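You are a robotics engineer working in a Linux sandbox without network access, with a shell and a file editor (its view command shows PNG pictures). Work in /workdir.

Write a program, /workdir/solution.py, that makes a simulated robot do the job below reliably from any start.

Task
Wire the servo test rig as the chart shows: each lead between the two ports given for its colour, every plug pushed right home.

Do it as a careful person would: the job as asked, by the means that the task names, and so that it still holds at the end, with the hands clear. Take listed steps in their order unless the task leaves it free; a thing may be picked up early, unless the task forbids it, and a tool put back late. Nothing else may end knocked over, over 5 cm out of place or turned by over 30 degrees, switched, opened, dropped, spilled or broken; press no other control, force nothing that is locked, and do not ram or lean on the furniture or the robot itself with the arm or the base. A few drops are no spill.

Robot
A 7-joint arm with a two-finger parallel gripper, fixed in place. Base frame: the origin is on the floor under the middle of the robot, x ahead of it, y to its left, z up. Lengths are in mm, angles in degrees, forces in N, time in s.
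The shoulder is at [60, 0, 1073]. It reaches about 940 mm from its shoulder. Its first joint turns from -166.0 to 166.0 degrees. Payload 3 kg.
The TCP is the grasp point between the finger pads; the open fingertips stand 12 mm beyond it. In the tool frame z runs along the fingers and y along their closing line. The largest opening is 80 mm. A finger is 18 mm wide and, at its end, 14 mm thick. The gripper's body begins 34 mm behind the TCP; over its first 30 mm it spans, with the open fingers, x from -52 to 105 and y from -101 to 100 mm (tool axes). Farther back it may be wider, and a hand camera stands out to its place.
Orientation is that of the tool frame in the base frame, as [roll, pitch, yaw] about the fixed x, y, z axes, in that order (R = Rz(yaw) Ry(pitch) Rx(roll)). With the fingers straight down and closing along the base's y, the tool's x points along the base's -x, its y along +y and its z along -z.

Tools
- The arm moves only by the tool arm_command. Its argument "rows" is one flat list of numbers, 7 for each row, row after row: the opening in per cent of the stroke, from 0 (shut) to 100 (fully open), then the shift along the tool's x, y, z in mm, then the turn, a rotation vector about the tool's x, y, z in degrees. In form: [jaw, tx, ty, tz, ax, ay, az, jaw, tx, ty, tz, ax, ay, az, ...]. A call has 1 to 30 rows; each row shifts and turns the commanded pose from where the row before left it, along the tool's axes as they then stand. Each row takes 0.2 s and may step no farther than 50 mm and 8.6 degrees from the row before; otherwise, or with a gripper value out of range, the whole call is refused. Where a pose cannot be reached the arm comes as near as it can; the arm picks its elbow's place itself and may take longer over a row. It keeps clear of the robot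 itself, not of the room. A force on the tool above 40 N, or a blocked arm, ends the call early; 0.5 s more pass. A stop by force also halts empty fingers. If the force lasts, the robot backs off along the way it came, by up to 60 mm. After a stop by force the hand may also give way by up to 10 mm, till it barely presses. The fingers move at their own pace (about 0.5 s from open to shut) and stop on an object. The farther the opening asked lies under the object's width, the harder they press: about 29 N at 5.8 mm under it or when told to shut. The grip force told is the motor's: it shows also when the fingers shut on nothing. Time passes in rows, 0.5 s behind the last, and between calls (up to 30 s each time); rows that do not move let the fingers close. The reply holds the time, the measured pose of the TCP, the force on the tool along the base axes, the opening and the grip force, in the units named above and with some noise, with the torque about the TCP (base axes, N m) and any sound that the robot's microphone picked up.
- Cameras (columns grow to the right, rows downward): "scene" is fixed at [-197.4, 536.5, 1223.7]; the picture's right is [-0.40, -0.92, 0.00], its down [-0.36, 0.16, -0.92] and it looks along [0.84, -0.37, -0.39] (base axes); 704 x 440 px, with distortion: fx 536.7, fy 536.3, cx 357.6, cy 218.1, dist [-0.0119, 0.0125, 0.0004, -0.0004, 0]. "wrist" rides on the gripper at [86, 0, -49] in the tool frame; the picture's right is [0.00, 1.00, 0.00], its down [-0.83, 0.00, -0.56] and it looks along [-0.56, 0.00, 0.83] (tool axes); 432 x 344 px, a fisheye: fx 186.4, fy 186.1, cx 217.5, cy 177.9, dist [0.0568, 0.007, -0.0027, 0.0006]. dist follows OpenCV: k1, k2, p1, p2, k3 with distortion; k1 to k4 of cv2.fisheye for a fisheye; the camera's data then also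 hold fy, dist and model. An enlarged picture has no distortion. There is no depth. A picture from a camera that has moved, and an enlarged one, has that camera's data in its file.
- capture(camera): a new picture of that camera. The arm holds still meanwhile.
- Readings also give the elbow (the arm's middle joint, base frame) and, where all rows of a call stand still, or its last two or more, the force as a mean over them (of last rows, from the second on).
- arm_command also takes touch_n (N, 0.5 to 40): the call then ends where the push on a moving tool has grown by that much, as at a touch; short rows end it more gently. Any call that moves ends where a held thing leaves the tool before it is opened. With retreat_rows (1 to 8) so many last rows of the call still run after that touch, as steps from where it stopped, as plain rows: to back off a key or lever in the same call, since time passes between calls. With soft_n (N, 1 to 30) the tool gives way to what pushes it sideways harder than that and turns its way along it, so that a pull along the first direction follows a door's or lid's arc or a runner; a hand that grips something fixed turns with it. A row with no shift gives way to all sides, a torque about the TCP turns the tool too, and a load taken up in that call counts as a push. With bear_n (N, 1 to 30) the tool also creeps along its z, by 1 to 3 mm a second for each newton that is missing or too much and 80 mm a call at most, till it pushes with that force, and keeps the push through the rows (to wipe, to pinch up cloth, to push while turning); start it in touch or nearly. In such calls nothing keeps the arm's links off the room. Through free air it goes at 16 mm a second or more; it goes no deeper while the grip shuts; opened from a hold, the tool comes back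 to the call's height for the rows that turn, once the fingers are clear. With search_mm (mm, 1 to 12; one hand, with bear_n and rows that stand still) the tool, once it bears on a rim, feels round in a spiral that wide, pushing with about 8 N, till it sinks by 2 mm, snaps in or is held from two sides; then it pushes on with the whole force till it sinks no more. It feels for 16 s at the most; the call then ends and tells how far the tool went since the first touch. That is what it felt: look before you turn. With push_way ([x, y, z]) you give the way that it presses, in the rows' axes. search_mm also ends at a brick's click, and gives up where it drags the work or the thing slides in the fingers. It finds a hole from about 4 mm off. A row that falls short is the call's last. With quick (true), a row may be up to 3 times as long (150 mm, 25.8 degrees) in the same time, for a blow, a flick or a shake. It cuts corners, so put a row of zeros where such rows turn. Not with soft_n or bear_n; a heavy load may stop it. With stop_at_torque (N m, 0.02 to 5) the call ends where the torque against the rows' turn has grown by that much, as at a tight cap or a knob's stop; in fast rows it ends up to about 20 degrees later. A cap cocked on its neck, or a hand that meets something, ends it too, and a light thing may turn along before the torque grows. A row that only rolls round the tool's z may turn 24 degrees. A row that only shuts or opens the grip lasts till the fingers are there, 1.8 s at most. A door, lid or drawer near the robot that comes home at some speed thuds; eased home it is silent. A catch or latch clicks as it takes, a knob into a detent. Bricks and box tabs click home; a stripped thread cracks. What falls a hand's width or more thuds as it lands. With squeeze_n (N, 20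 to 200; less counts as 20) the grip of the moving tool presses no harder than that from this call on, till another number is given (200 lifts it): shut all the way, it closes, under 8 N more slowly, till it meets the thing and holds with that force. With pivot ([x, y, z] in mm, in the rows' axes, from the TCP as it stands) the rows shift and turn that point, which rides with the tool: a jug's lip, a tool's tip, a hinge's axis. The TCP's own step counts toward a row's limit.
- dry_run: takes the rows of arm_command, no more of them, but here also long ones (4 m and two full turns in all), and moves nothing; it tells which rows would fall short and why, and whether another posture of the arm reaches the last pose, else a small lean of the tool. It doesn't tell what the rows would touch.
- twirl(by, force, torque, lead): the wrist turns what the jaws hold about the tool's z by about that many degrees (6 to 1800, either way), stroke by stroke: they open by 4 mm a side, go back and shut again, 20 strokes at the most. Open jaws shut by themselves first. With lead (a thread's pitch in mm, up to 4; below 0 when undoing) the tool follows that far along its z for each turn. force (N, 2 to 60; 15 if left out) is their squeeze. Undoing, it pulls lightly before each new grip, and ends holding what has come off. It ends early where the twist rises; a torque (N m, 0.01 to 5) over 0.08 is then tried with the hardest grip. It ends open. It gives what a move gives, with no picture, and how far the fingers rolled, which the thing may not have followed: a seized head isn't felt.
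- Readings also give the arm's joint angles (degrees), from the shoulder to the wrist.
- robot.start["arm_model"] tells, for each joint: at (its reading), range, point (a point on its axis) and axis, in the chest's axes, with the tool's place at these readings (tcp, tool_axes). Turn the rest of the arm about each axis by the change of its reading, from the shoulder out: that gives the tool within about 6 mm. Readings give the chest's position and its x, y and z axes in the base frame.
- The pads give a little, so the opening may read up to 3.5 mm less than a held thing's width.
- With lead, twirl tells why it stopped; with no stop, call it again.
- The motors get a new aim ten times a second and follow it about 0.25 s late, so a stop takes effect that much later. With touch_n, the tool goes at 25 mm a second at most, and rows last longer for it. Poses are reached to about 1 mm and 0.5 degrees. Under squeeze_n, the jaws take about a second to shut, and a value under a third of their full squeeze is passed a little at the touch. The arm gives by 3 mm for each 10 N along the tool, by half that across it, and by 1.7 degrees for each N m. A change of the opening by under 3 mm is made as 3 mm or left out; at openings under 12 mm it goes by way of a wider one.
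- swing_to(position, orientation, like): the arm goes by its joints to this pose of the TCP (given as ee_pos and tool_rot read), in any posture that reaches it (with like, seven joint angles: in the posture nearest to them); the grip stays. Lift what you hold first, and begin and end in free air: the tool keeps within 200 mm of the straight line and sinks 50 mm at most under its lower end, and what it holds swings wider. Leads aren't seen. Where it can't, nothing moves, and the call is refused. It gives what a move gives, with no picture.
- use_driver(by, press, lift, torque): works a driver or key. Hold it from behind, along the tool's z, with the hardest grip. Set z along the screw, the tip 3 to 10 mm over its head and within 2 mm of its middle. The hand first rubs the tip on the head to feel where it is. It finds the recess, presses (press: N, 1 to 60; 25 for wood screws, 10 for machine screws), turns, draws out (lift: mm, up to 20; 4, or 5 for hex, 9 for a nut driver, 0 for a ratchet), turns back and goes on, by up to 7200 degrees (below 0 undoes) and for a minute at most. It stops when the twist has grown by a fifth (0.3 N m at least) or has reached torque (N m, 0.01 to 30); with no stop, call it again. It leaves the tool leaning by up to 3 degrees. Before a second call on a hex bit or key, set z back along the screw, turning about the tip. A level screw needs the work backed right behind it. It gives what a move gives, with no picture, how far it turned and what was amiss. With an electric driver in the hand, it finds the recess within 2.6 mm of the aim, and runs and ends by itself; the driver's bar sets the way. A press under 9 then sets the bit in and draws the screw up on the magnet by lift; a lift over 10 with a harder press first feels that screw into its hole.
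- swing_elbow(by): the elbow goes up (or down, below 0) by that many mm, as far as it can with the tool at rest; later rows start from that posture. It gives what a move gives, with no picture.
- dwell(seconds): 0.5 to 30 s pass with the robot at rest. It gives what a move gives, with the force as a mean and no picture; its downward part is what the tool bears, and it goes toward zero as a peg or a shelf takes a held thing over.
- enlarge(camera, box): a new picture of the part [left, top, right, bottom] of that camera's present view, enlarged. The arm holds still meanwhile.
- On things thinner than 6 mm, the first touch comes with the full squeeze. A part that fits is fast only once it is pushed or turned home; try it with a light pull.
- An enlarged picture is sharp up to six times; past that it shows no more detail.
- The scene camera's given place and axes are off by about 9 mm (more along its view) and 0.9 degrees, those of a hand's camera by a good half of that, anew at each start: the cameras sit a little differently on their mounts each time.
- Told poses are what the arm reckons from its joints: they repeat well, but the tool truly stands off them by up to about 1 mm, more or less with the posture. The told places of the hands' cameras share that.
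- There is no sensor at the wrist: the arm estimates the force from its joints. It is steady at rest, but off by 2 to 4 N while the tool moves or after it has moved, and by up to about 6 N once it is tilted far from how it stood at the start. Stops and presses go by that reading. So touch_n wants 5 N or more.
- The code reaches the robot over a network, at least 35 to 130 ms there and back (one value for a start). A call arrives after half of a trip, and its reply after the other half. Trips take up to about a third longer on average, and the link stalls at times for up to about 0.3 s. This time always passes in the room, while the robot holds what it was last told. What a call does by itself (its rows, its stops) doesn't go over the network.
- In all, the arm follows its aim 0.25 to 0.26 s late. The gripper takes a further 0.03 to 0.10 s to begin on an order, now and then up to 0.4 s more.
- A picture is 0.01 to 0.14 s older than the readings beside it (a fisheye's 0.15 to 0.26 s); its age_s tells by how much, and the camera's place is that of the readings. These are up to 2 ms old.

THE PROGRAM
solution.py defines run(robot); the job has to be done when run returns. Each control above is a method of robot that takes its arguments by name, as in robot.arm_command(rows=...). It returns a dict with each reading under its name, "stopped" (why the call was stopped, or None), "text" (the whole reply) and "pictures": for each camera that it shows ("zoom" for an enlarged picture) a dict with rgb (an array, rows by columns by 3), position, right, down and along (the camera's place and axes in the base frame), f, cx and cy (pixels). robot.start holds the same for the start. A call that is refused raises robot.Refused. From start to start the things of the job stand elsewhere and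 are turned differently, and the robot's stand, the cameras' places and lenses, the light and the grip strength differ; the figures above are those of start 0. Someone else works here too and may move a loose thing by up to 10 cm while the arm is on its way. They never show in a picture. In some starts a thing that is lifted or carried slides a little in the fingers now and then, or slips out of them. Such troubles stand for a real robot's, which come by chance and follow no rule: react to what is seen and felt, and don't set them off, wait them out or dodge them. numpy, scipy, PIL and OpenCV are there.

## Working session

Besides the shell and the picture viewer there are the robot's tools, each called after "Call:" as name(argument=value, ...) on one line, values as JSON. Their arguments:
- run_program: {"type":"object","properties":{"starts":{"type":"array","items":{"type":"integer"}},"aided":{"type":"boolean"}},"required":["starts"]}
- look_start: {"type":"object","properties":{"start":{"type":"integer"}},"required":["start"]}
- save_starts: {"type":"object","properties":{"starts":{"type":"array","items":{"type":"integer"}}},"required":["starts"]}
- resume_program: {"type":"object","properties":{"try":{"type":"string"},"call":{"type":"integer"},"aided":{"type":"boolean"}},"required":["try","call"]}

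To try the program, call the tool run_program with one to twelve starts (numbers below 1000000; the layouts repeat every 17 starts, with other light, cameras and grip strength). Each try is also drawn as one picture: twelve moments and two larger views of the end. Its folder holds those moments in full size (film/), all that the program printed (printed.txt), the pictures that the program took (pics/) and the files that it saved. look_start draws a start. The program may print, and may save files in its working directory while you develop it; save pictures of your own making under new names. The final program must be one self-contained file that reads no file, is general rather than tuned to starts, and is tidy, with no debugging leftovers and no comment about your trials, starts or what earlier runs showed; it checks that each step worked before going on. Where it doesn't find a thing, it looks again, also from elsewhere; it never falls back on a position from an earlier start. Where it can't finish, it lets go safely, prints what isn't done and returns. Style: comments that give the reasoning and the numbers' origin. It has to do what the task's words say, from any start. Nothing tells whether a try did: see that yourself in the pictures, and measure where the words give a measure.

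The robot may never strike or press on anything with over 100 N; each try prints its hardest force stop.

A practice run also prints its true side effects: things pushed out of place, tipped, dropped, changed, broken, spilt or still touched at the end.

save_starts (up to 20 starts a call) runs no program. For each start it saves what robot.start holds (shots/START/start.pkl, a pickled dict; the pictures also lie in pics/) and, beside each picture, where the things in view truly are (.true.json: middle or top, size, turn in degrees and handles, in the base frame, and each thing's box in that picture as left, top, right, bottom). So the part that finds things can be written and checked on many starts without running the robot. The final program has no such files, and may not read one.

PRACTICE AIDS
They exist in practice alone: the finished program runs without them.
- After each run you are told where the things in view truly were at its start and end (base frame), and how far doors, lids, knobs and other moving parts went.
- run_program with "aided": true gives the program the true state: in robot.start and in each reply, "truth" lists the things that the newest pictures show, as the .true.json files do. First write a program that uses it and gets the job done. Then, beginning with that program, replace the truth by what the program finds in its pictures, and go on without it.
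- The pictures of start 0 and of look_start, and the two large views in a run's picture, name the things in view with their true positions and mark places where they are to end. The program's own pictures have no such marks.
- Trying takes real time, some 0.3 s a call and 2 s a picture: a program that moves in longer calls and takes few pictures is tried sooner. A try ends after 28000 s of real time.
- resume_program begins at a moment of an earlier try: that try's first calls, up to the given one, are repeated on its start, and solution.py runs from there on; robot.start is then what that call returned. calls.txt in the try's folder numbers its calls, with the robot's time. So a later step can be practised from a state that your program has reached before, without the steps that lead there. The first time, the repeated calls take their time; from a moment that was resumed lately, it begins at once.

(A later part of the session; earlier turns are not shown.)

```bash
cd /workdir && wc -l src/*.py dev/*.py && cat src/10_head.py src/20_view.py src/30_arm.py
```

```text
   91 src/10_head.py
   70 src/20_view.py
  165 src/30_arm.py
  153 src/40_rig.py
   41 src/45_chart.py
  226 src/50_plug.py
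   48 src/60_clutter.py
  219 src/70_grasp.py
  276 src/80_job.py
   44 dev/ba.py
   42 dev/base.py
   24 dev/brief.py
    8 dev/calls.py
   31 dev/e1.py
   26 dev/e2.py
    8 dev/ed.py
   38 dev/lib.py
   32 dev/m1.py
   12 dev/mont.py
   31 dev/rec.py
   11 dev/sheld.py
   22 dev/sins.py
    9 dev/ssur.py
   10 dev/stops.py
   12 dev/t1.py
   10 dev/t2.py
   23 dev/t3.py
   15 dev/t4.py
   26 dev/t5.py
   12 dev/t6.py
   10 dev/t7.py
   35 dev/t8.py
   12 dev/t9.py
 1792 total
"""Wire the servo test rig as its chart shows.

The program finds the rig, calibrates the hand camera on the row of sockets,
reads the chart, and then takes the plugs one by one from above by their
square bodies and pushes each into its socket till it snaps home.

Nearly everything is worked out in the rig's frame: the origin is on the table
under the middle of the socket row, x points into the rig's face (so the leads
lie at x < 0), y to the left and z up. Units are mm, degrees, N and s.
"""
import itertools

import cv2
import numpy as np
from scipy import ndimage
from scipy.optimize import least_squares
from scipy.spatial.transform import Rotation

# The rig, as measured by triangulation. Sockets are listed from left to right.
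PORT_NAMES = ("SUPPLY -", "SUPPLY +", "METER A", "METER COM", "IN +", "IN -",
              "OUT S", "OUT +", "OUT -", "SERVO -", "SERVO +", "SERVO S")
PORT_RINGS = ("black", "red", "red", "black", "red", "black",
              "yellow", "red", "black", "black", "red", "yellow")
PORT_Y = 269.0 - np.array([0, 38, 127, 165, 236, 270, 324, 358, 392, 466, 502, 538])
PORT_Z = 43.0
PORTS = np.c_[np.zeros(12), PORT_Y, np.full(12, PORT_Z)]
RING_RADIUS = 8.5
BOX_TOP = 78.0
RIG_HALF_LENGTH = 322.0
BLUE_TOP = np.array([50.0, -46.0])       # middle of the pulse box's lid, 205 x 100
YELLOW_TOP = np.array([50.0, 123.0])     # middle of the meter's lid, 100 x 100

COLOURS = ("red", "yellow", "green", "blue", "black", "white")

# The hand, from the robot's data sheet.
STROKE = 80.0
FINGERTIP = 12.0                         # fingertips beyond the TCP
SHOULDER_HEIGHT = 333.0                  # over the arm's foot, which is level with the table


class GiveUp(Exception):
    """The job cannot go on; the message says why."""


def unit(v):
    return v / np.linalg.norm(v, axis=-1, keepdims=True)


def wrap(angle):
    return (angle + 180.0) % 360.0 - 180.0


def turn(axes, angles):
    return Rotation.from_euler(axes, angles, degrees=True).as_matrix()


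def direction(heading):
    return np.array([np.cos(np.radians(heading)), np.sin(np.radians(heading)), 0.0])


def bearing(v):
    return np.degrees(np.arctan2(v[1], v[0]))


def disc(diameter):
    size = int(round(diameter)) | 1
    return cv2.getStructuringElement(cv2.MORPH_ELLIPSE, (size, size))


def level_grid(xs, ys, z):
    """Points of a level plane; rows run along x and columns along y."""
    x, y = np.meshgrid(xs, ys, indexing="ij")
    return np.dstack([x, y, np.full(x.shape, float(z))])


class Frame:
    """An upright frame, given by its origin and yaw in the base frame."""

    def __init__(self, origin=(0.0, 0.0, 0.0), yaw=0.0):
        self.origin, self.yaw, self.axes = np.array(origin, float), yaw, turn("z", yaw)

    def inward(self, points):
        return (np.asarray(points, float) - self.origin) @ self.axes

    def outward(self, points):
        return np.asarray(points, float) @ self.axes.T + self.origin

    def moved(self, shift, yaw):
        return Frame(self.outward(shift), self.yaw + yaw)


# ---------------------------------------------------------------- pictures

NO_MOUNT_ERROR = np.zeros(7)


class View:
    """A picture with its camera, placed in a frame.

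    `mount` corrects the told camera: a shift (mm) and a turn (degrees) in the
    camera's own axes, and a change of focal length (per cent).
    """

    def __init__(self, picture, frame, mount=NO_MOUNT_ERROR):
        self.picture, self.rgb = picture, picture["rgb"]
        u, _, vt = np.linalg.svd(np.array([picture[k] for k in ("right", "down", "along")], float).T)
        axes = frame.axes.T @ u @ vt
        self.place = frame.inward(picture["position"]) + axes @ mount[:3]
        self.axes = axes @ Rotation.from_rotvec(mount[3:6], degrees=True).as_matrix()
        self.focal = np.array([picture["f"], picture.get("fy", picture["f"])]) * (1 + mount[6] / 100)
        self.centre = np.array([picture["cx"], picture["cy"]])

    def project(self, points):
        """Pixels of points; those behind the camera fall far outside the picture."""
        q = (np.asarray(points, float) - self.place) @ self.axes
        xy = q[..., :2] / np.maximum(q[..., 2:], 1e-3)
        model, k = self.picture.get("model"), self.picture.get("dist")
        if model is not None:
            r = np.maximum(np.linalg.norm(xy, axis=-1, keepdims=True), 1e-9)
            if model == "fisheye":
                t = np.arctan(r)
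                xy = xy * t / r * np.polyval([k[3], k[2], k[1], k[0], 1.0], t * t)
            else:
                xy = xy * np.polyval([k[1], k[0], 1.0], np.minimum(r * r, 1.5))
        return np.where(q[..., 2:] > 1.0, xy * self.focal + self.centre, -1e4)

    def shows(self, points, margin=1.0):
        uv = self.project(points)
        size = np.array(self.rgb.shape[1::-1])
        return np.all((uv >= margin) & (uv <= size - 1 - margin), axis=-1)

    def at_pixels(self, uv):
        """Interpolated colours at a two-dimensional array of pixels."""
        uv = np.clip(uv, -10, 1e4).astype(np.float32)
        return cv2.remap(self.rgb.astype(np.float32), uv[..., 0], uv[..., 1],
                         cv2.INTER_LINEAR, borderMode=cv2.BORDER_REPLICATE)

    def sample(self, points):
        return self.at_pixels(self.project(points))

    def white(self):
        """The picture's colour cast: table, panels and walls are all near grey."""
        rgb = self.rgb[::3, ::3].reshape(-1, 3).astype(float)
        top = rgb.max(1)
        grey = rgb[(rgb.min(1) > 0.62 * top) & (top > 40) & (top < 250)]
        if len(grey) < 50:
            return np.ones(3)
        return np.median(grey / grey.mean(1, keepdims=True), axis=0)


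# Hue (degrees), its tolerance, and the least saturation of each plastic.
HUES = {"red": (2, 18, 0.42), "yellow": (50, 15, 0.42), "green": (135, 32, 0.36), "blue": (218, 22, 0.38)}


def colour_masks(rgb, white):
    """Where an array of colours shows each of the four bright plastics."""
    hsv = cv2.cvtColor((rgb / white / 255).astype(np.float32), cv2.COLOR_RGB2HSV)
    return {name: (np.abs(wrap(hsv[..., 0] - hue)) < spread) & (hsv[..., 1] > least) & (hsv[..., 2] > 0.07)
            for name, (hue, spread, least) in HUES.items()}


# --------------------------------------------------------------------- arm

ROW_TIME = 0.2
ROW_TURN = 8.0                           # a row may turn 8.6 degrees
ROWS_PER_CALL = 30
# From the arm's model: the wrist's centre lies 207 behind the TCP and 88 beside
# the tool's axis, and gets 719 from the shoulder with the elbow straight.
WRIST_BACK, WRIST_ASIDE, MOST_STRETCH = 207.0, 88.0, 702.0


def pose(place, heading=0.0, tilt=0.0):
    """A hand pose. The fingers point down and close across `heading`, with the
    camera behind them; `tilt` leans the hand back, toward the camera's side."""
    return np.array([*place, heading, tilt], float)


def tool_axes(hand):
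    return turn("ZY", [hand[3], 180.0 - hand[4]])


class Arm:
    """Moves, readings and pictures, all in one working frame."""

    def __init__(self, robot):
        self.robot = robot
        self.frame, self.mount = Frame(), NO_MOUNT_ERROR
        self.reply = robot.start
        self.gap = robot.start["opening"]
        self.shoulder_in_base = np.add(robot.start["chest position"], robot.start["arm_model"]["point"][0])
        self.aim = self.measured()
        self.lens = robot.start["pictures"]["wrist"]
        camera = View(self.lens, self.frame)
        self.camera_place = (camera.place - self.place) @ self.axes
        self.camera_axes = self.axes.T @ camera.axes

    def measured(self):
        return np.array(self.reply["ee_pos"], float), turn("xyz", self.reply["tool_rot"])

    @property
    def place(self):
        return self.frame.inward(self.reply["ee_pos"])

    @property
    def axes(self):
        return self.frame.axes.T @ self.measured()[1]

    @property
    def force(self):
        return np.array(self.reply.get("mean force", self.reply["force"])) @ self.frame.axes

    @property
    def opening(self):
        return self.reply["opening"]

    @property
    def shoulder(self):
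        return self.frame.inward(self.shoulder_in_base)

    @property
    def hand(self):
        """The commanded pose."""
        place, axes = self.frame.inward(self.aim[0]), self.frame.axes.T @ self.aim[1]
        tilt = np.degrees(np.arctan2(-axes[2, 0], -axes[2, 2]))
        return pose(place, self.unwound(place, bearing(axes[:, 1]) - 90.0), tilt)

    def unwound(self, place, heading):
        """The heading counted so that the last joint (-209 to 119, so centred
        45 degrees off the line from the shoulder) gets there inside its range."""
        middle = bearing(place - self.shoulder) + 45.0
        return middle + wrap(heading - middle)

    def stretch(self, hand):
        """How far the wrist's centre is from the shoulder in this pose."""
        along = tool_axes(hand)[:, 2]
        to_wrist = hand[:3] - WRIST_BACK * along - self.shoulder
        return np.hypot(to_wrist @ along, np.linalg.norm(np.cross(to_wrist, along)) - WRIST_ASIDE)

    def viewpoint(self, camera, heading=0.0, tilt=0.0):
        """The hand pose that puts the camera at this place, or as near as the arm reaches."""
        hand = pose(camera, heading, tilt)
        hand[:3] -= tool_axes(hand) @ self.camera_place
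        return self.in_reach(hand)

    def in_reach(self, hand):
        hand = hand.copy()
        while self.stretch(hand) > MOST_STRETCH:
            hand[:3] += 3.0 * direction(bearing(self.shoulder - hand[:3]))
        return hand

    def send(self, rows, **options):
        """Runs rows; false if they were stopped."""
        for first in range(0, len(rows), ROWS_PER_CALL):
            part = np.array(rows[first:first + ROWS_PER_CALL], float)
            self.reply = self.robot.arm_command(rows=part.ravel().tolist(), **options)
            way = [self.aim]
            for row in part:
                place, axes = way[-1]
                way += [(place + axes @ step[1:4], axes @ Rotation.from_rotvec(step[4:], degrees=True).as_matrix())
                        for step in np.linspace(0, 1, 41)[1:, None] * row]
            # The next rows count from the end of these; after a touch, from as far along
            # them as the tool got; after other stops and presses, from where the tool is.
            place, axes = self.measured()
            if "on the row's line" in self.reply["text"]:
                self.aim = min(way, key=lambda w: np.sum((w[0] - place) ** 2) + 1e3 * np.sum((w[1] - axes) ** 2))
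            elif self.reply["stopped"] or "bear_n" in options or "commanded pose" in self.reply["text"]:
                self.aim = place, axes
            else:
                self.aim = way[-1]
            if self.reply["stopped"]:
                return False
        return True

    def still(self, count):
        return [[100.0 * self.gap / STROKE, 0, 0, 0, 0, 0, 0]] * count

    def go(self, *hands, speed=200.0, gap=None, settle=0, **options):
        """Goes through the poses on straight lines; true if it got to the last."""
        if gap is not None:
            self.gap = gap
        rows, last = [], self.hand
        place, axes = last[:3], self.frame.axes.T @ self.aim[1]
        for hand in hands:
            hand = pose(hand[:3], self.unwound(hand[:3], hand[3]), hand[4])
            steps = max(np.linalg.norm(hand[:3] - last[:3]) / (speed * ROW_TIME),
                        (np.linalg.norm(hand[3:] - last[3:]) + abs(np.degrees(axes[2, 1]))) / ROW_TURN, 1)
            for between in np.linspace(last, hand, int(np.ceil(steps)) + 1)[1:]:
                next_axes = tool_axes(between)
                spin = Rotation.from_matrix(axes.T @ next_axes).as_rotvec(degrees=True)
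                rows.append([100.0 * self.gap / STROKE, *((between[:3] - place) @ axes), *spin])
                place, axes = between[:3], next_axes
            last = hand
        return self.send(rows + self.still(settle), **options) and np.linalg.norm(self.place - place) < 6.0

    def rest_at(self, *hands, **options):
        """Goes to a pose in free air and comes to rest. There the tool stands within a
        millimetre of its aim, which puts right what a press has left unknown of it."""
        self.go(*hands, settle=3, **options)
        place, axes = self.measured()
        miss = Rotation.from_matrix(self.aim[1].T @ axes).as_rotvec(degrees=True)
        trust = 1.0 if np.linalg.norm(place - self.aim[0]) > 2.5 or np.linalg.norm(miss) > 1.0 else 0.3
        self.aim = (self.aim[0] + trust * (place - self.aim[0]),
                    self.aim[1] @ Rotation.from_rotvec(trust * miss, degrees=True).as_matrix())

    def grip(self, gap):
        self.gap = gap
        self.send(self.still(1))

    def capture(self, camera="wrist"):
        picture = self.robot.capture(camera=camera)["pictures"][camera]
        return View(picture, self.frame, self.mount if camera == "wrist" else NO_MOUNT_ERROR)

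    def zoom(self, points):
        """An enlarged picture from the hand camera that takes in these points."""
        axes = self.axes @ self.camera_axes
        lens = dict(self.lens, position=self.place + self.axes @ self.camera_place,
                    right=axes[:, 0], down=axes[:, 1], along=axes[:, 2])
        uv = View(lens, Frame(), self.mount).project(np.reshape(points, (-1, 3)))
        size = np.array(self.lens["rgb"].shape[1::-1])
        # A box under a sixth of the picture's width would show no more detail.
        half = np.clip((uv.max(0) - uv.min(0)) / 2, size[0] / 12, size / 2)
        middle = np.clip((uv.max(0) + uv.min(0)) / 2, half, size - half)
        box = np.round([*(middle - half), *(middle + half)]).astype(int).tolist()
        return View(self.robot.enlarge(camera="wrist", box=box)["pictures"]["zoom"], self.frame, self.mount)
```

```bash
cd /workdir && cat src/70_grasp.py src/80_job.py
```

```text
# --------------------------------------------------------- planning a grasp

FINGER_WIDTH, FINGER_THICKNESS = 18.0, 14.0
SEATED_X = -14.5                         # the body's middle once the plug is home
TABLE_X, TABLE_Y = (-372.0, 20.0), (-385.0, 392.0)


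def seated_plug(port):
    return np.array([SEATED_X, PORT_Y[port], PORT_Z, 0, 0, 0])


def hand_boxes(gap):
    """The hand as boxes in the tool's axes (lower and upper corners): the two
    fingertips, their thicker roots, the body, its plug block and the camera."""
    inner, outer = gap / 2, gap / 2 + FINGER_THICKNESS
    return np.array([[[-9, inner, -6], [9, outer, 12]], [[-9, -outer, -6], [9, -inner, 12]],
                     [[-10, inner, -34], [10, outer + 11, -6]], [[-10, -outer - 11, -34], [10, -inner, -6]],
                     [[-20, -102, -130], [20, 102, -34]], [[-52, -23, -130], [0, 23, -48]],
                     [[55, -23, -100], [105, 23, -41]]], float)


def box_clearance(points, boxes):
    """Each point's distance from the nearest box."""
    return box_distance(points[..., None, :] - boxes.mean(1), np.ptp(boxes, axis=1) / 2).min(-1)


def plug_surface(plug):
    """Points over a plug's body, boot and stiff piece of cable."""
    body = np.array(list(itertools.product(np.linspace(-1, 1, 7), (-1, 0, 1), (-1, 1)))) * BODY
    return np.r_[body, [[-20, 0, 3.5], [-25, 0, 3]]] @ plug_axes(plug).T + plug[:3]


# The upper front edge of the rig, and the ends of its top.
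RIG_EDGE = np.r_[level_grid([0], np.arange(-RIG_HALF_LENGTH, RIG_HALF_LENGTH + 1, 7), BOX_TOP)[0],
                 level_grid([0], np.arange(-RIG_HALF_LENGTH, RIG_HALF_LENGTH + 1, 7), 55)[0],
                 level_grid([0], np.arange(-RIG_HALF_LENGTH, RIG_HALF_LENGTH + 1, 7), 30)[0],
                 level_grid(np.arange(0, 101, 7), [-RIG_HALF_LENGTH, RIG_HALF_LENGTH], BOX_TOP).reshape(-1, 3)]


class Grasp:
    """One way to take a plug: `along` its axis from the body's middle, turned by
    `askew`, with the lowest corner of the fingertips `floor` over the table."""

    def __init__(self, plug, along, askew, tilt, floor):
        self.plug, self.along, self.askew, self.floor = plug, along, askew, floor
        self.contact = on_axis(plug, along)
        self.hand = pose(self.contact, plug[3] + askew, tilt)
        lean, slant = np.radians(abs(tilt)), np.radians(abs(askew))
        overlap = (self.contact[2] - floor - FINGER_WIDTH / 2 * np.sin(lean)) / np.cos(lean)
        self.hand[:3] -= (FINGERTIP - overlap) * tool_axes(self.hand)[:, 2]
        self.by_body = abs(along) < BODY[0] + FINGER_WIDTH / 2
        width = 2 * (np.abs(plug_axes(plug)[:, 1:].T @ direction(plug[3] + 90)) @ BODY[1:] if self.by_body else 3.0)
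        # 3.5 mm a side covers the errors of camera and arm.
        self.gap = width / np.cos(slant) + FINGER_WIDTH * np.tan(slant) + 7.0
        self.sweep = np.zeros(3)         # from how far aside the shut fingers come in
        self.cost = 0.0

    def local(self, points):
        return (points - self.hand[:3]) @ tool_axes(self.hand)

    def at_socket(self, port):
        """The hand's pose with the plug home."""
        return pose(on_axis(seated_plug(port), self.along) + self.hand[:3] - self.contact, 0,
                    self.hand[4] - self.plug[4])


LEAST_TILT, MOST_TILT = -8.0, 22.0       # with which the hand clears rig and table at a socket
SWEEPS = [reach * direction(heading) for reach in (22, 32, 42) for heading in range(0, 360, 45)]


def nearness(distances, margin):
    """1 at no distance, falling to 0 at `margin`."""
    return max(1.0 - np.min(distances, initial=margin) / margin, 0.0)


def price_cables(grasp, cables):
    """The risk of catching a cable between the fingers. Where it pays, the shut
    fingers are to come down aside and push raised cables off the plug first."""
    def risk(points):
        flat = np.r_[grasp.local(points)[:, :2], ((points - grasp.contact) @ turn("z", grasp.hand[3]))[:, :2]]
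        return (10.0 * nearness(box_distance(flat, [FINGER_WIDTH / 2, grasp.gap / 2 + CABLE_RADIUS]), 6.0)
                + 1.0 * nearness(box_distance(flat, [FINGER_WIDTH / 2, grasp.gap / 2 + FINGER_THICKNESS]), 3.0))

    cables = cables[cables[:, 2] + CABLE_RADIUS > grasp.floor]
    raised = cables[:, 2] > grasp.contact[2] + BODY[2] - 2.0
    plain, left = risk(cables), risk(cables[~raised])
    if plain - left > 1.5:
        level = turn("z", grasp.hand[3])
        for sweep in SWEEPS:
            flat = ((cables[raised] - grasp.contact) @ level - sweep)[:, :2]
            swept = (left + 1.5 + 0.02 * np.linalg.norm(sweep) + 0.01 * abs(sweep[0])
                     + 6.0 * nearness(box_distance(flat, [FINGER_WIDTH / 2, FINGER_THICKNESS]), 6.0))
            yield swept, level @ sweep
    yield plain, np.zeros(3)


def plan_grasp(arm, plug, ports, seated, neighbours, own, foreign):
    """The least risky grasp, or None. Its `final` tells whether the plug can be
    pushed home from it; if not, it only serves to lay the plug down elsewhere."""
    fixed = np.concatenate([RIG_EDGE] + [plug_surface(seated_plug(p)) for p in seated])
    fixed = fixed[np.linalg.norm(fixed[:, :2] - plug[:2], axis=1) < 220]
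    loose = np.concatenate([np.empty((0, 3))] + [plug_surface(other) for other in neighbours])
    cables = np.r_[foreign, own[(own[:, 2] > plug[2] + 5) | ((own - plug[:3]) @ direction(plug[3]) > BOOT_END)]]
    # Heights are good to about 2 mm, so what is that low lies on the table.
    cables[cables[:, 2] < 5.5, 2] = CABLE_RADIUS
    farthest = max(ports, key=lambda port: np.linalg.norm(PORTS[port] - arm.shoulder))
    options = []
    for along, askew, tilt, floor in itertools.product((-4, -1, 2, -7, -10, 9, 16, -17, -30, -42),
                                                       (0, 12, -12, 25, -25, 45, -45),
                                                       (0, 5, 10, 15, 20, -7, -14, -20), (2.0, 4.5)):
        grasp = Grasp(plug, along, askew, tilt, max(floor, on_axis(plug, along)[2] - 6.0))
        home = grasp.at_socket(farthest)
        # Held farther forward, the fingers would meet the panel before the plug is home.
        grasp.final = -10 <= along <= 2 and LEAST_TILT <= home[4] <= MOST_TILT and arm.stretch(home) < MOST_STRETCH
        grasp.cost = (0.06 * abs(along + 4) + 0.07 * abs(askew) + 0.02 * abs(home[4] - 1) + 0.3 * (floor - 2)
                      + 5.0 * (not grasp.final))
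        # Shutting askew turns the plug, for which its pin needs room.
        tip = grasp.contact + (PIN_TIP - along) * direction(grasp.hand[3])
        if (grasp.by_body or floor == 2.0) and (askew == 0 or off_rig(tip, 0.15 * abs(askew))):
            options.append(grasp)
    best = None
    for grasp in sorted(options, key=lambda g: g.cost):
        if best and grasp.cost >= best.cost:
            break
        boxes = hand_boxes(grasp.gap)

        def room(shift):
            return box_clearance(grasp.local(fixed - shift), boxes).min(initial=99)

        clear = min(room([0, 0, rise]) for rise in (0, 12, 24, 36))
        if clear < 2.5 or arm.stretch(grasp.hand) > MOST_STRETCH:
            continue
        grasp.cost += 2.0 * nearness([clear], 7.0) + 12.0 * nearness(box_clearance(grasp.local(loose), boxes), 2.0)
        risk, grasp.sweep = next((risk, sweep) for risk, sweep in sorted(price_cables(grasp, cables), key=lambda r: r[0])
                                 if not sweep.any() or min(room(sweep + [0, 0, rise]) for rise in (10, 25, 40)) > 2.5)
        grasp.cost += risk
        if not best or grasp.cost < best.cost:
            best = grasp
    return best


# ------------------------------------------------------- planning the order

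CABLE_LENGTH = 420.0


def hanging_loop(ports):
    """Where a lead will lie once it is plugged in: a U from socket to socket."""
    left, right = PORT_Y[ports]
    radius, start = (left - right) / 2, SEATED_X + BOOT_END
    straight = max(CABLE_LENGTH - np.pi * radius, 0) / 2
    angles = np.linspace(0, np.pi, 40)
    bend = np.c_[start - straight - radius * np.sin(angles), (left + right) / 2 + radius * np.cos(angles)]
    return np.r_[[[0, left]], bend, [[0, right]]].astype(np.float32)


def plan_order(wiring, lying):
    """The order of leads in which finished ones hang least over plugs still to be taken."""
    def hindrance(ports, plug):
        depth = cv2.pointPolygonTest(hanging_loop(ports), plug[:2].tolist(), True)
        return (0.6 * (depth > 0) + 2.0 * nearness([abs(depth)], 30.0)
                + 5.0 * nearness(box_distance(plug[:2] - PORTS[ports, :2], [55, 25]), 25.0))

    def total(order):
        # Only one plug of a lead is taken from where it lies, so the easier one counts most.
        plugs = [sum((costs[first, later] for first in order[:i]), np.zeros(len(lying[later])))
                 for i, later in enumerate(order) if lying[later]]
        return sum(cost.min() + 0.3 * cost.max() for cost in plugs)

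    costs = {(first, later): np.array([hindrance(wiring[first], plug) for plug in lying[later]])
             for first, later in itertools.permutations(lying, 2)}
    return min(itertools.permutations(lying), key=total)


# ---------------------------------------------------- planning a place to lie

def free_room(view):
    """A function that tells how far points of the table are from any lead or its edge."""
    cell = 2.0
    xs, ys = np.arange(TABLE_X[0], -10, cell), np.arange(*TABLE_Y, cell)
    grid = level_grid(xs, ys, BODY[2])
    free = view.shows(grid, 3)
    for evidence in (Evidence(view, colour) for colour in COLOURS):
        flat = cv2.GaussianBlur(evidence.read(evidence.image, grid), (0, 0), 0.6)
        thin = cv2.morphologyEx(flat, cv2.MORPH_TOPHAT, disc(22 / cell)) > 1.5
        labels, _ = ndimage.label(thin, np.ones((3, 3)))
        free &= ~(thin & (np.bincount(labels.ravel())[labels] > 12))
    room = ndimage.distance_transform_edt(np.pad(free, 1))[1:-1, 1:-1] * cell
    note("room", room=room)  # DEV
    return lambda points: ndimage.map_coordinates(room, (points[:, :2] - [xs[0], ys[0]]).T / cell, order=1)


HANG_BACK = 55.0                         # a held plug's cable droops this far behind the TCP
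HANG_HEIGHT = 465.0                      # of the TCP when the other plug's pin just touches the table
STAND_OFF = 32.0                         # behind home, which leaves the pin 15 from the panel
ROOM_WANTED = 45.0                       # round a plug's middle, for the fingers and for error


def plan_layout(room, ports):
    """How to lay out a hanging lead. The free plug lands, and tips over the way the
    hand moves; the cable is paid out from it to a bend and on toward a socket, so
    that it lies in an open curve. Gives (socket, landing place, bend)."""
    length = HANG_HEIGHT - 60.0
    spots = level_grid(np.arange(-330, -90, 10), np.arange(-340, 341, 10), 0).reshape(-1, 3)
    options = []
    for (port, other, side), angle in itertools.product(((*ports, -1), (*ports[::-1], 1)), range(180, 301, 15)):
        way = direction(side * angle)
        end = np.array([SEATED_X - STAND_OFF - HANG_BACK, PORT_Y[port], 0])
        near = spots[np.linalg.norm(end - spots, axis=1) < length - 30]
        run = (length ** 2 - ((end - near) ** 2).sum(1)) / (2 * (length - (end - near) @ way))
        bends, plugs = near + run[:, None] * way, near + PIN_TIP * way
        aside = side * np.cross(unit(end - bends), plugs - bends)[:, 2]
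        fit = (run > 110) & (aside > 60) & (bends[:, 0] > TABLE_X[0] + 15) & (bends[:, 0] < -160) & (np.abs(bends[:, 1]) < 365)
        merit = (np.minimum(room(plugs), ROOM_WANTED) - 1000 * ~fit
                 - 0.05 * np.linalg.norm(plugs - [-170, PORT_Y[other], 0], axis=1) - 0.03 * (angle - 180))
        options.append((merit.max(), port, near[merit.argmax()], bends[merit.argmax()]))
    return max(options, key=lambda option: option[0])[1:]


# --------------------------------------------------------------------- job

SURVEY_Y = (270.0, 0.0, -270.0)
TRAVEL_Z = 88.0                          # the fingertips then pass 27 over the seated plugs
SNAG_N = 10.0                            # the force reading wanders by up to 6 N
PUSH_N = 25.0                            # push fits take up to 24 N
HELD_OPENING = (9.5, 13.0)               # the 12 mm body reads 11.1 between the soft pads
TRIES_PER_LEAD = 9


class Job:
    def __init__(self, arm):
        self.arm = arm
        self.wiring = {}
        self.seated = set()
        self.lying = {colour: [] for colour in COLOURS}

    # ---- looking

    def rise(self):
        hand = self.arm.hand
        if hand[2] < TRAVEL_Z:
            self.arm.go(pose([*hand[:2], TRAVEL_Z], *hand[3:]), speed=120)

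    def survey_view(self, y, x=-260.0):
        self.rise()
        self.arm.rest_at(self.arm.viewpoint([x, 0.9 * y, 330], 0, -12), gap=STROKE)
        return self.arm.zoom([[-380, y, 0], [0, y, 0], [-190, y - 200, 0], [-190, y + 200, 0]])

    def survey(self, colours, wanted, x=-260.0):
        """Looks over the table from high up for the loose plugs of these colours."""
        last = [plug[1] for colour in colours for plug in self.lying[colour]] or [self.arm.place[1] + 300]
        fits = {colour: [] for colour in colours}
        first = float(np.clip(np.mean(last), SURVEY_Y[-1], SURVEY_Y[0]))
        for y in [first] + sorted((y for y in SURVEY_Y if abs(y - first) > 30), key=lambda y: abs(y - first)):
            view = self.survey_view(y, x)
            ys = np.arange(max(y - 190, TABLE_Y[0]), min(y + 190, TABLE_Y[1]))
            for colour in colours:
                fits[colour] = distinct(fits[colour] + find_plugs([view], colour, np.arange(*TABLE_X), ys))
            if all(sum(score > 0.66 for _, score in fits[colour]) >= wanted for colour in colours):
                break
        for colour in colours:
            print("survey", colour, [(p[[0, 1, 3]].round(), round(s, 2)) for p, s in fits[colour][:wanted + 1]])  # DEV
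            self.lying[colour] = [plug for plug, score in fits[colour][:wanted] if score > 0.35]

    def close_views(self, place):
        """Three pictures of a place, from either side and from behind."""
        x, y = place[:2]
        near = min(x - 10, -75.0)        # keeps the fingers, 86 ahead of the camera, off the rig
        box = np.r_[level_grid([x - 50, x + 50], [y - 50, y + 50], 0), level_grid([x - 30, x + 30], [y - 35, y + 35], 45)]
        views = []
        for camera in ([near, y + 55, 165], [near, y - 55, 165], [near - 80, y, 150]):
            self.arm.rest_at(self.arm.viewpoint(camera), gap=STROKE)
            views.append(self.arm.zoom(box))
        return views

    def inspect(self, colour, rough, ports):
        """Measures a loose plug and all round it; gives the grasp to use, if any, in a list."""
        views = self.close_views(rough)
        xs, ys = (rough[i] + np.arange(-48, 49.0) for i in (0, 1))
        plugs = [(c, plug, score) for c in COLOURS
                 for plug, score in find_plugs(views, c, xs, ys, (6, 11, 16, 22, 30), most=3)]
        mine = [(np.linalg.norm(plug[:2] - rough[:2]) / 100 - score, i)
                for i, (c, plug, score) in enumerate(plugs) if c == colour and score > 0.33]
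        print("close", [(c, p, round(s, 2)) for c, p, s in plugs if s > 0.3])  # DEV
        if not mine:
            return []
        plug = plugs.pop(min(mine)[1])[1]
        others = [(c, other) for c, other, score in plugs if score > 0.48]
        cables = cables_near(views, plug[:3], others + [(colour, plug)])
        own = cables.pop(colour)
        grasp = plan_grasp(self.arm, plug, ports, self.seated, [other for _, other in others],
                           own, np.concatenate(list(cables.values())))
        note("inspect", colour=colour, plug=plug, others=others, own=own, cables=cables, port=ports, seated=set(self.seated), grasp=grasp and vars(grasp))  # DEV
        if grasp: print("grasp", grasp.along, grasp.askew, grasp.hand, "floor %.1f gap %.0f cost %.1f" % (grasp.floor, grasp.gap, grasp.cost), grasp.sweep, grasp.final)  # DEV
        return [grasp] if grasp else []

    def standing_out(self, colour, port, view):
        """How far the plug in a socket is from home, or None if none is seen there."""
        home = seated_plug(port)
        spread = np.diag([3.0, 0.8, 0.3, 1, 1, 15.0])[[0, 1, 2, 5]]
        plug, score = max((fit_plug([Evidence(view, colour)], home - [out, 0, 0, 0, 0, 0], spread,
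                                    (1.6, 1.0, 1.0, 0.6, 0.6), lambda plugs: 0.03 * (plugs[:, 2] - PORT_Z) ** 2)
                           for out in (0, 5, 10)), key=lambda f: f[1])
        print("seated?", colour, port, plug - home, round(score, 2))  # DEV
        note("seated", colour=colour, plug=plug, score=score, port=port)  # DEV
        return SEATED_X - plug[0] if score > 0.3 else None

    def socket_view(self, ports):
        self.arm.rest_at(pose([-35, PORT_Y[ports].mean(), TRAVEL_Z + 12]), gap=STROKE)
        return self.arm.zoom(PORTS[ports][:, None] + [[10, 25, 0], [-55, -25, 0]])

    # ---- handling

    def holding(self):
        return HELD_OPENING[0] < self.arm.opening < HELD_OPENING[1]

    def take(self, grasp):
        """Carries out a grasp and lifts the plug; true if something is in the fingers."""
        arm, hand = self.arm, grasp.hand
        over = hand + [0, 0, grasp.contact[2] + BODY[2] + 1.2 - grasp.floor, 0, 0]
        aside = over + [*grasp.sweep, 0, 0]
        arm.go(pose([*aside[:2], max(TRAVEL_Z, arm.hand[2])], *hand[3:]), gap=0 if grasp.sweep.any() else grasp.gap)
        down = arm.go(aside + [0, 0, 12, 0, 0], speed=100)
        if down and grasp.sweep.any():
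            down = arm.go(aside, over, speed=25, touch_n=SNAG_N)
            arm.grip(grasp.gap)
        if down:
            arm.go(hand, speed=25, touch_n=SNAG_N)
        print("down", arm.place - hand[:3], arm.force, arm.reply["stopped"])  # DEV
        if np.linalg.norm(arm.place - hand[:3]) > 4.0:
            return False
        arm.grip(0)
        print("shut", arm.opening, arm.reply["finger_force"], arm.force)  # DEV
        if arm.opening < 1.5:
            return False
        # Drawing back while rising sheds a cable that lies across the pin.
        back = -12.0 * direction(hand[3]) if abs(wrap(hand[3])) < 90 else np.zeros(3)
        lifted = arm.go(hand + [0, 0, 6, 0, 0], pose([*(hand[:2] + back[:2]), TRAVEL_Z], *hand[3:]),
                        speed=25, touch_n=SNAG_N)
        print("lifted", lifted, arm.opening, arm.force)  # DEV
        return lifted and arm.opening > 1.5

    def let_go(self):
        """Opens the fingers and rises. A cable that has caught on them is felt,
        and is shed by shutting them or by opening them wider."""
        arm = self.arm
        for gap in (max(arm.opening, 12.0) + 8.0, 45.0, 5.0):
            arm.grip(gap)
            low = arm.hand
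            if arm.go(pose([*low[:2], max(low[2], TRAVEL_Z)], *low[3:]), speed=100, touch_n=SNAG_N):
                return
            print("caught", arm.force)  # DEV
            arm.go(low, speed=60)

    def room_below(self, y):
        """The free room round a part of the table, seen from where the hand is."""
        self.arm.send(self.arm.still(2))
        reach = 0.45 * self.arm.place[2] + 50
        return free_room(self.arm.zoom(level_grid([TABLE_X[0], -70], [y - reach, y + reach], 0)))

    def lay_down(self, colour, grasp):
        """Lays the held plug on a free place nearby, pointing at the rig."""
        arm = self.arm
        tilt = np.clip(grasp.hand[4] - grasp.plug[4], -15, 15)
        if arm.go(arm.in_reach(pose([-190, np.clip(arm.hand[1], -300, 300), 200], 0, tilt)), speed=100, touch_n=SNAG_N):
            spots = level_grid(np.arange(-290, -105, 5), np.arange(-340, 341, 5), 0).reshape(-1, 3)
            merit = (np.minimum(self.room_below(arm.hand[1])(spots), ROOM_WANTED)
                     - 0.08 * np.linalg.norm(spots[:, :2] - arm.hand[:2], axis=1))
            for port in self.seated.intersection(self.wiring[colour]):
                merit -= np.maximum(np.linalg.norm(spots - PORTS[port], axis=1) - 0.7 * CABLE_LENGTH, 0)
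            arm.go(arm.in_reach(pose([*spots[merit.argmax(), :2], 70], 0, tilt)), speed=100, touch_n=SNAG_N)
        print("laid", arm.hand, arm.reply["stopped"])  # DEV
        self.set_down()

    def set_down(self):
        """Lowers the held plug where it is and lets go."""
        hand = self.arm.hand
        self.arm.go(pose([*hand[:2], 18.0], *hand[3:]), speed=100, touch_n=SNAG_N)
        self.let_go()

    def lay_out(self, colour):
        """Hoists a lead by the plug that is held, clear of all others (dragged sideways
        it would hook them), and lays it out before its sockets. Gives the socket for the
        held plug, or None if the lead caught or was lost."""
        arm = self.arm

        def hanging_over(spot, height):
            return arm.in_reach(pose([spot[0] + HANG_BACK, spot[1], height]))

        high = HANG_HEIGHT + 75.0        # the free plug then passes over plugged leads
        x, y = arm.hand[:2]
        if not arm.go(hanging_over([np.clip(x - 50, -280, -150), y], high), speed=100, touch_n=SNAG_N) or not self.holding():
            print("hoist failed", arm.place, arm.force, arm.opening, arm.reply["stopped"])  # DEV
            return None
        ports = self.wiring[colour]
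        port, landing, bend = plan_layout(self.room_below(PORT_Y[ports].mean()), ports)
        print("layout", port, landing[:2], bend[:2].round())  # DEV
        note("layout", colour=colour, port=port, landing=landing, bend=bend)  # DEV
        arm.go(hanging_over(landing, high), speed=60, settle=5)
        at_bend = max(HANG_HEIGHT - np.linalg.norm(bend - landing), TRAVEL_Z)
        arm.go(hanging_over(landing, HANG_HEIGHT), hanging_over(bend, at_bend), speed=60)
        return port if self.holding() else None

    def carry(self, hand):
        """Takes the held plug to a pose before a socket, feeling for a snag all the way."""
        start = self.arm.hand
        return self.arm.go(pose([min(start[0], -110.0), *start[1:3]], *start[3:]),
                           pose([-110.0, hand[1], TRAVEL_Z], *hand[3:]),
                           pose([*hand[:2], TRAVEL_Z - 10], *hand[3:]), hand, speed=100, touch_n=SNAG_N)

    def push_in(self, home):
        """Pushes the held plug into the socket before it, `home` being the hand's pose
        at the end. Tells whether the pin went in, and whether it was heard to snap."""
        arm, pin = self.arm, PIN_TIP - BODY[0]

        def depth():
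            return pin + arm.place[0] - home[0]

        def snapped():
            return "snap" in str(arm.reply.get("heard"))

        arm.go(home - [pin + 6, 0, 0, 0, 0], speed=50, settle=1)
        # The pin's spring takes some 7 N on entering; more than that is the panel.
        arm.go(home - [pin - 10, 0, 0, 0, 0], speed=10, touch_n=12)
        print("entered %.1f" % depth(), arm.place - home[:3], arm.force, bool(arm.reply["stopped"]))  # DEV
        way = (arm.axes.T @ [1.0, 0, 0]).tolist()
        if arm.reply["stopped"] and not snapped():
            arm.send(arm.still(10), bear_n=PUSH_N, search_mm=5, push_way=way)
            print("search %.1f" % depth(), arm.place - home[:3], arm.force, arm.reply.get("heard"), arm.reply["stopped"])  # DEV
        for _ in range(2):
            if depth() > 6 and not snapped():
                arm.send(arm.still(8), bear_n=PUSH_N, push_way=way)
                print("bear", arm.place - home[:3], arm.reply.get("heard") or "NOSNAP", arm.reply["stopped"])  # DEV
        return snapped() or depth() > 6, snapped()

    def connect(self, colour):
        """One try at one plug of a lead."""
        arm = self.arm
        ports = [port for port in self.wiring[colour] if port not in self.seated]
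        self.survey([colour], len(ports))
        print("=====", colour, ports)  # DEV
        grasps = []
        for plug in self.lying[colour]:
            if all(grasp.cost > 1.5 for grasp in grasps):
                grasps += self.inspect(colour, plug, ports)
        if not grasps:
            return
        grasp = min(grasps, key=lambda g: g.cost)
        if not self.take(grasp):
            return self.set_down() if arm.gap == 0 else self.let_go()
        if not (grasp.final and self.holding()):
            return self.lay_down(colour, grasp)
        port = ports[0] if len(ports) == 1 else self.lay_out(colour)
        self.lying[colour] = [seated_plug(port) for port in ports]
        if port is None:
            return self.set_down()
        home = grasp.at_socket(port)
        if not (self.carry(home - [STAND_OFF, 0, 0, 0, 0]) and self.holding()):
            print("carry failed", arm.place, arm.force, arm.opening, arm.reply["stopped"])  # DEV
            return self.lay_down(colour, grasp)
        arm.send(arm.still(2)); p = seated_plug(port) - [STAND_OFF, 0, 0, 0, 0, 0]; p[:3] += arm.place - arm.hand[:3]; arm.zoom(p[:3] + 28 * np.r_[np.eye(3), -np.eye(3)]); note("held", colour=colour, plug=p, expected=p, score=0, place=arm.place, axes=arm.axes)  # DEV
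        entered, snapped = self.push_in(home)
        if not entered:
            arm.rest_at(arm.hand - [30, 0, 0, 0, 0], speed=60)
            return self.lay_down(colour, grasp)
        arm.grip(19)
        # Backward, because a press may leave the aim some millimetres deep in the panel.
        arm.go(arm.hand + [-6, 0, 16, 0, 0], arm.hand + [-18, 0, 40, 0, 0], speed=90)
        out = self.standing_out(colour, port, self.socket_view([port]))
        if snapped or out is not None:
            self.seated.add(port)

    def do(self):
        find_rig(self.arm)
        calibrate(self.arm)
        note("cal", origin=self.arm.frame.origin, yaw=self.arm.frame.yaw, mount=self.arm.mount)  # DEV
        self.wiring = read_chart(self.arm)
        self.survey(COLOURS, 2)
        order = plan_order(self.wiring, self.lying)
        print("order", order)  # DEV
        for colour in order:
            for _ in range(5):
                if not self.seated.issuperset(self.wiring[colour]):
                    self.connect(colour)
        print("seated", sorted(self.seated))  # DEV


def run(robot):
    job = Job(Arm(robot))
    try:
        job.do()
    except GiveUp as reason:
        print("Stopped:", reason)
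    job.rise()
    job.arm.go(OVERVIEW)
```

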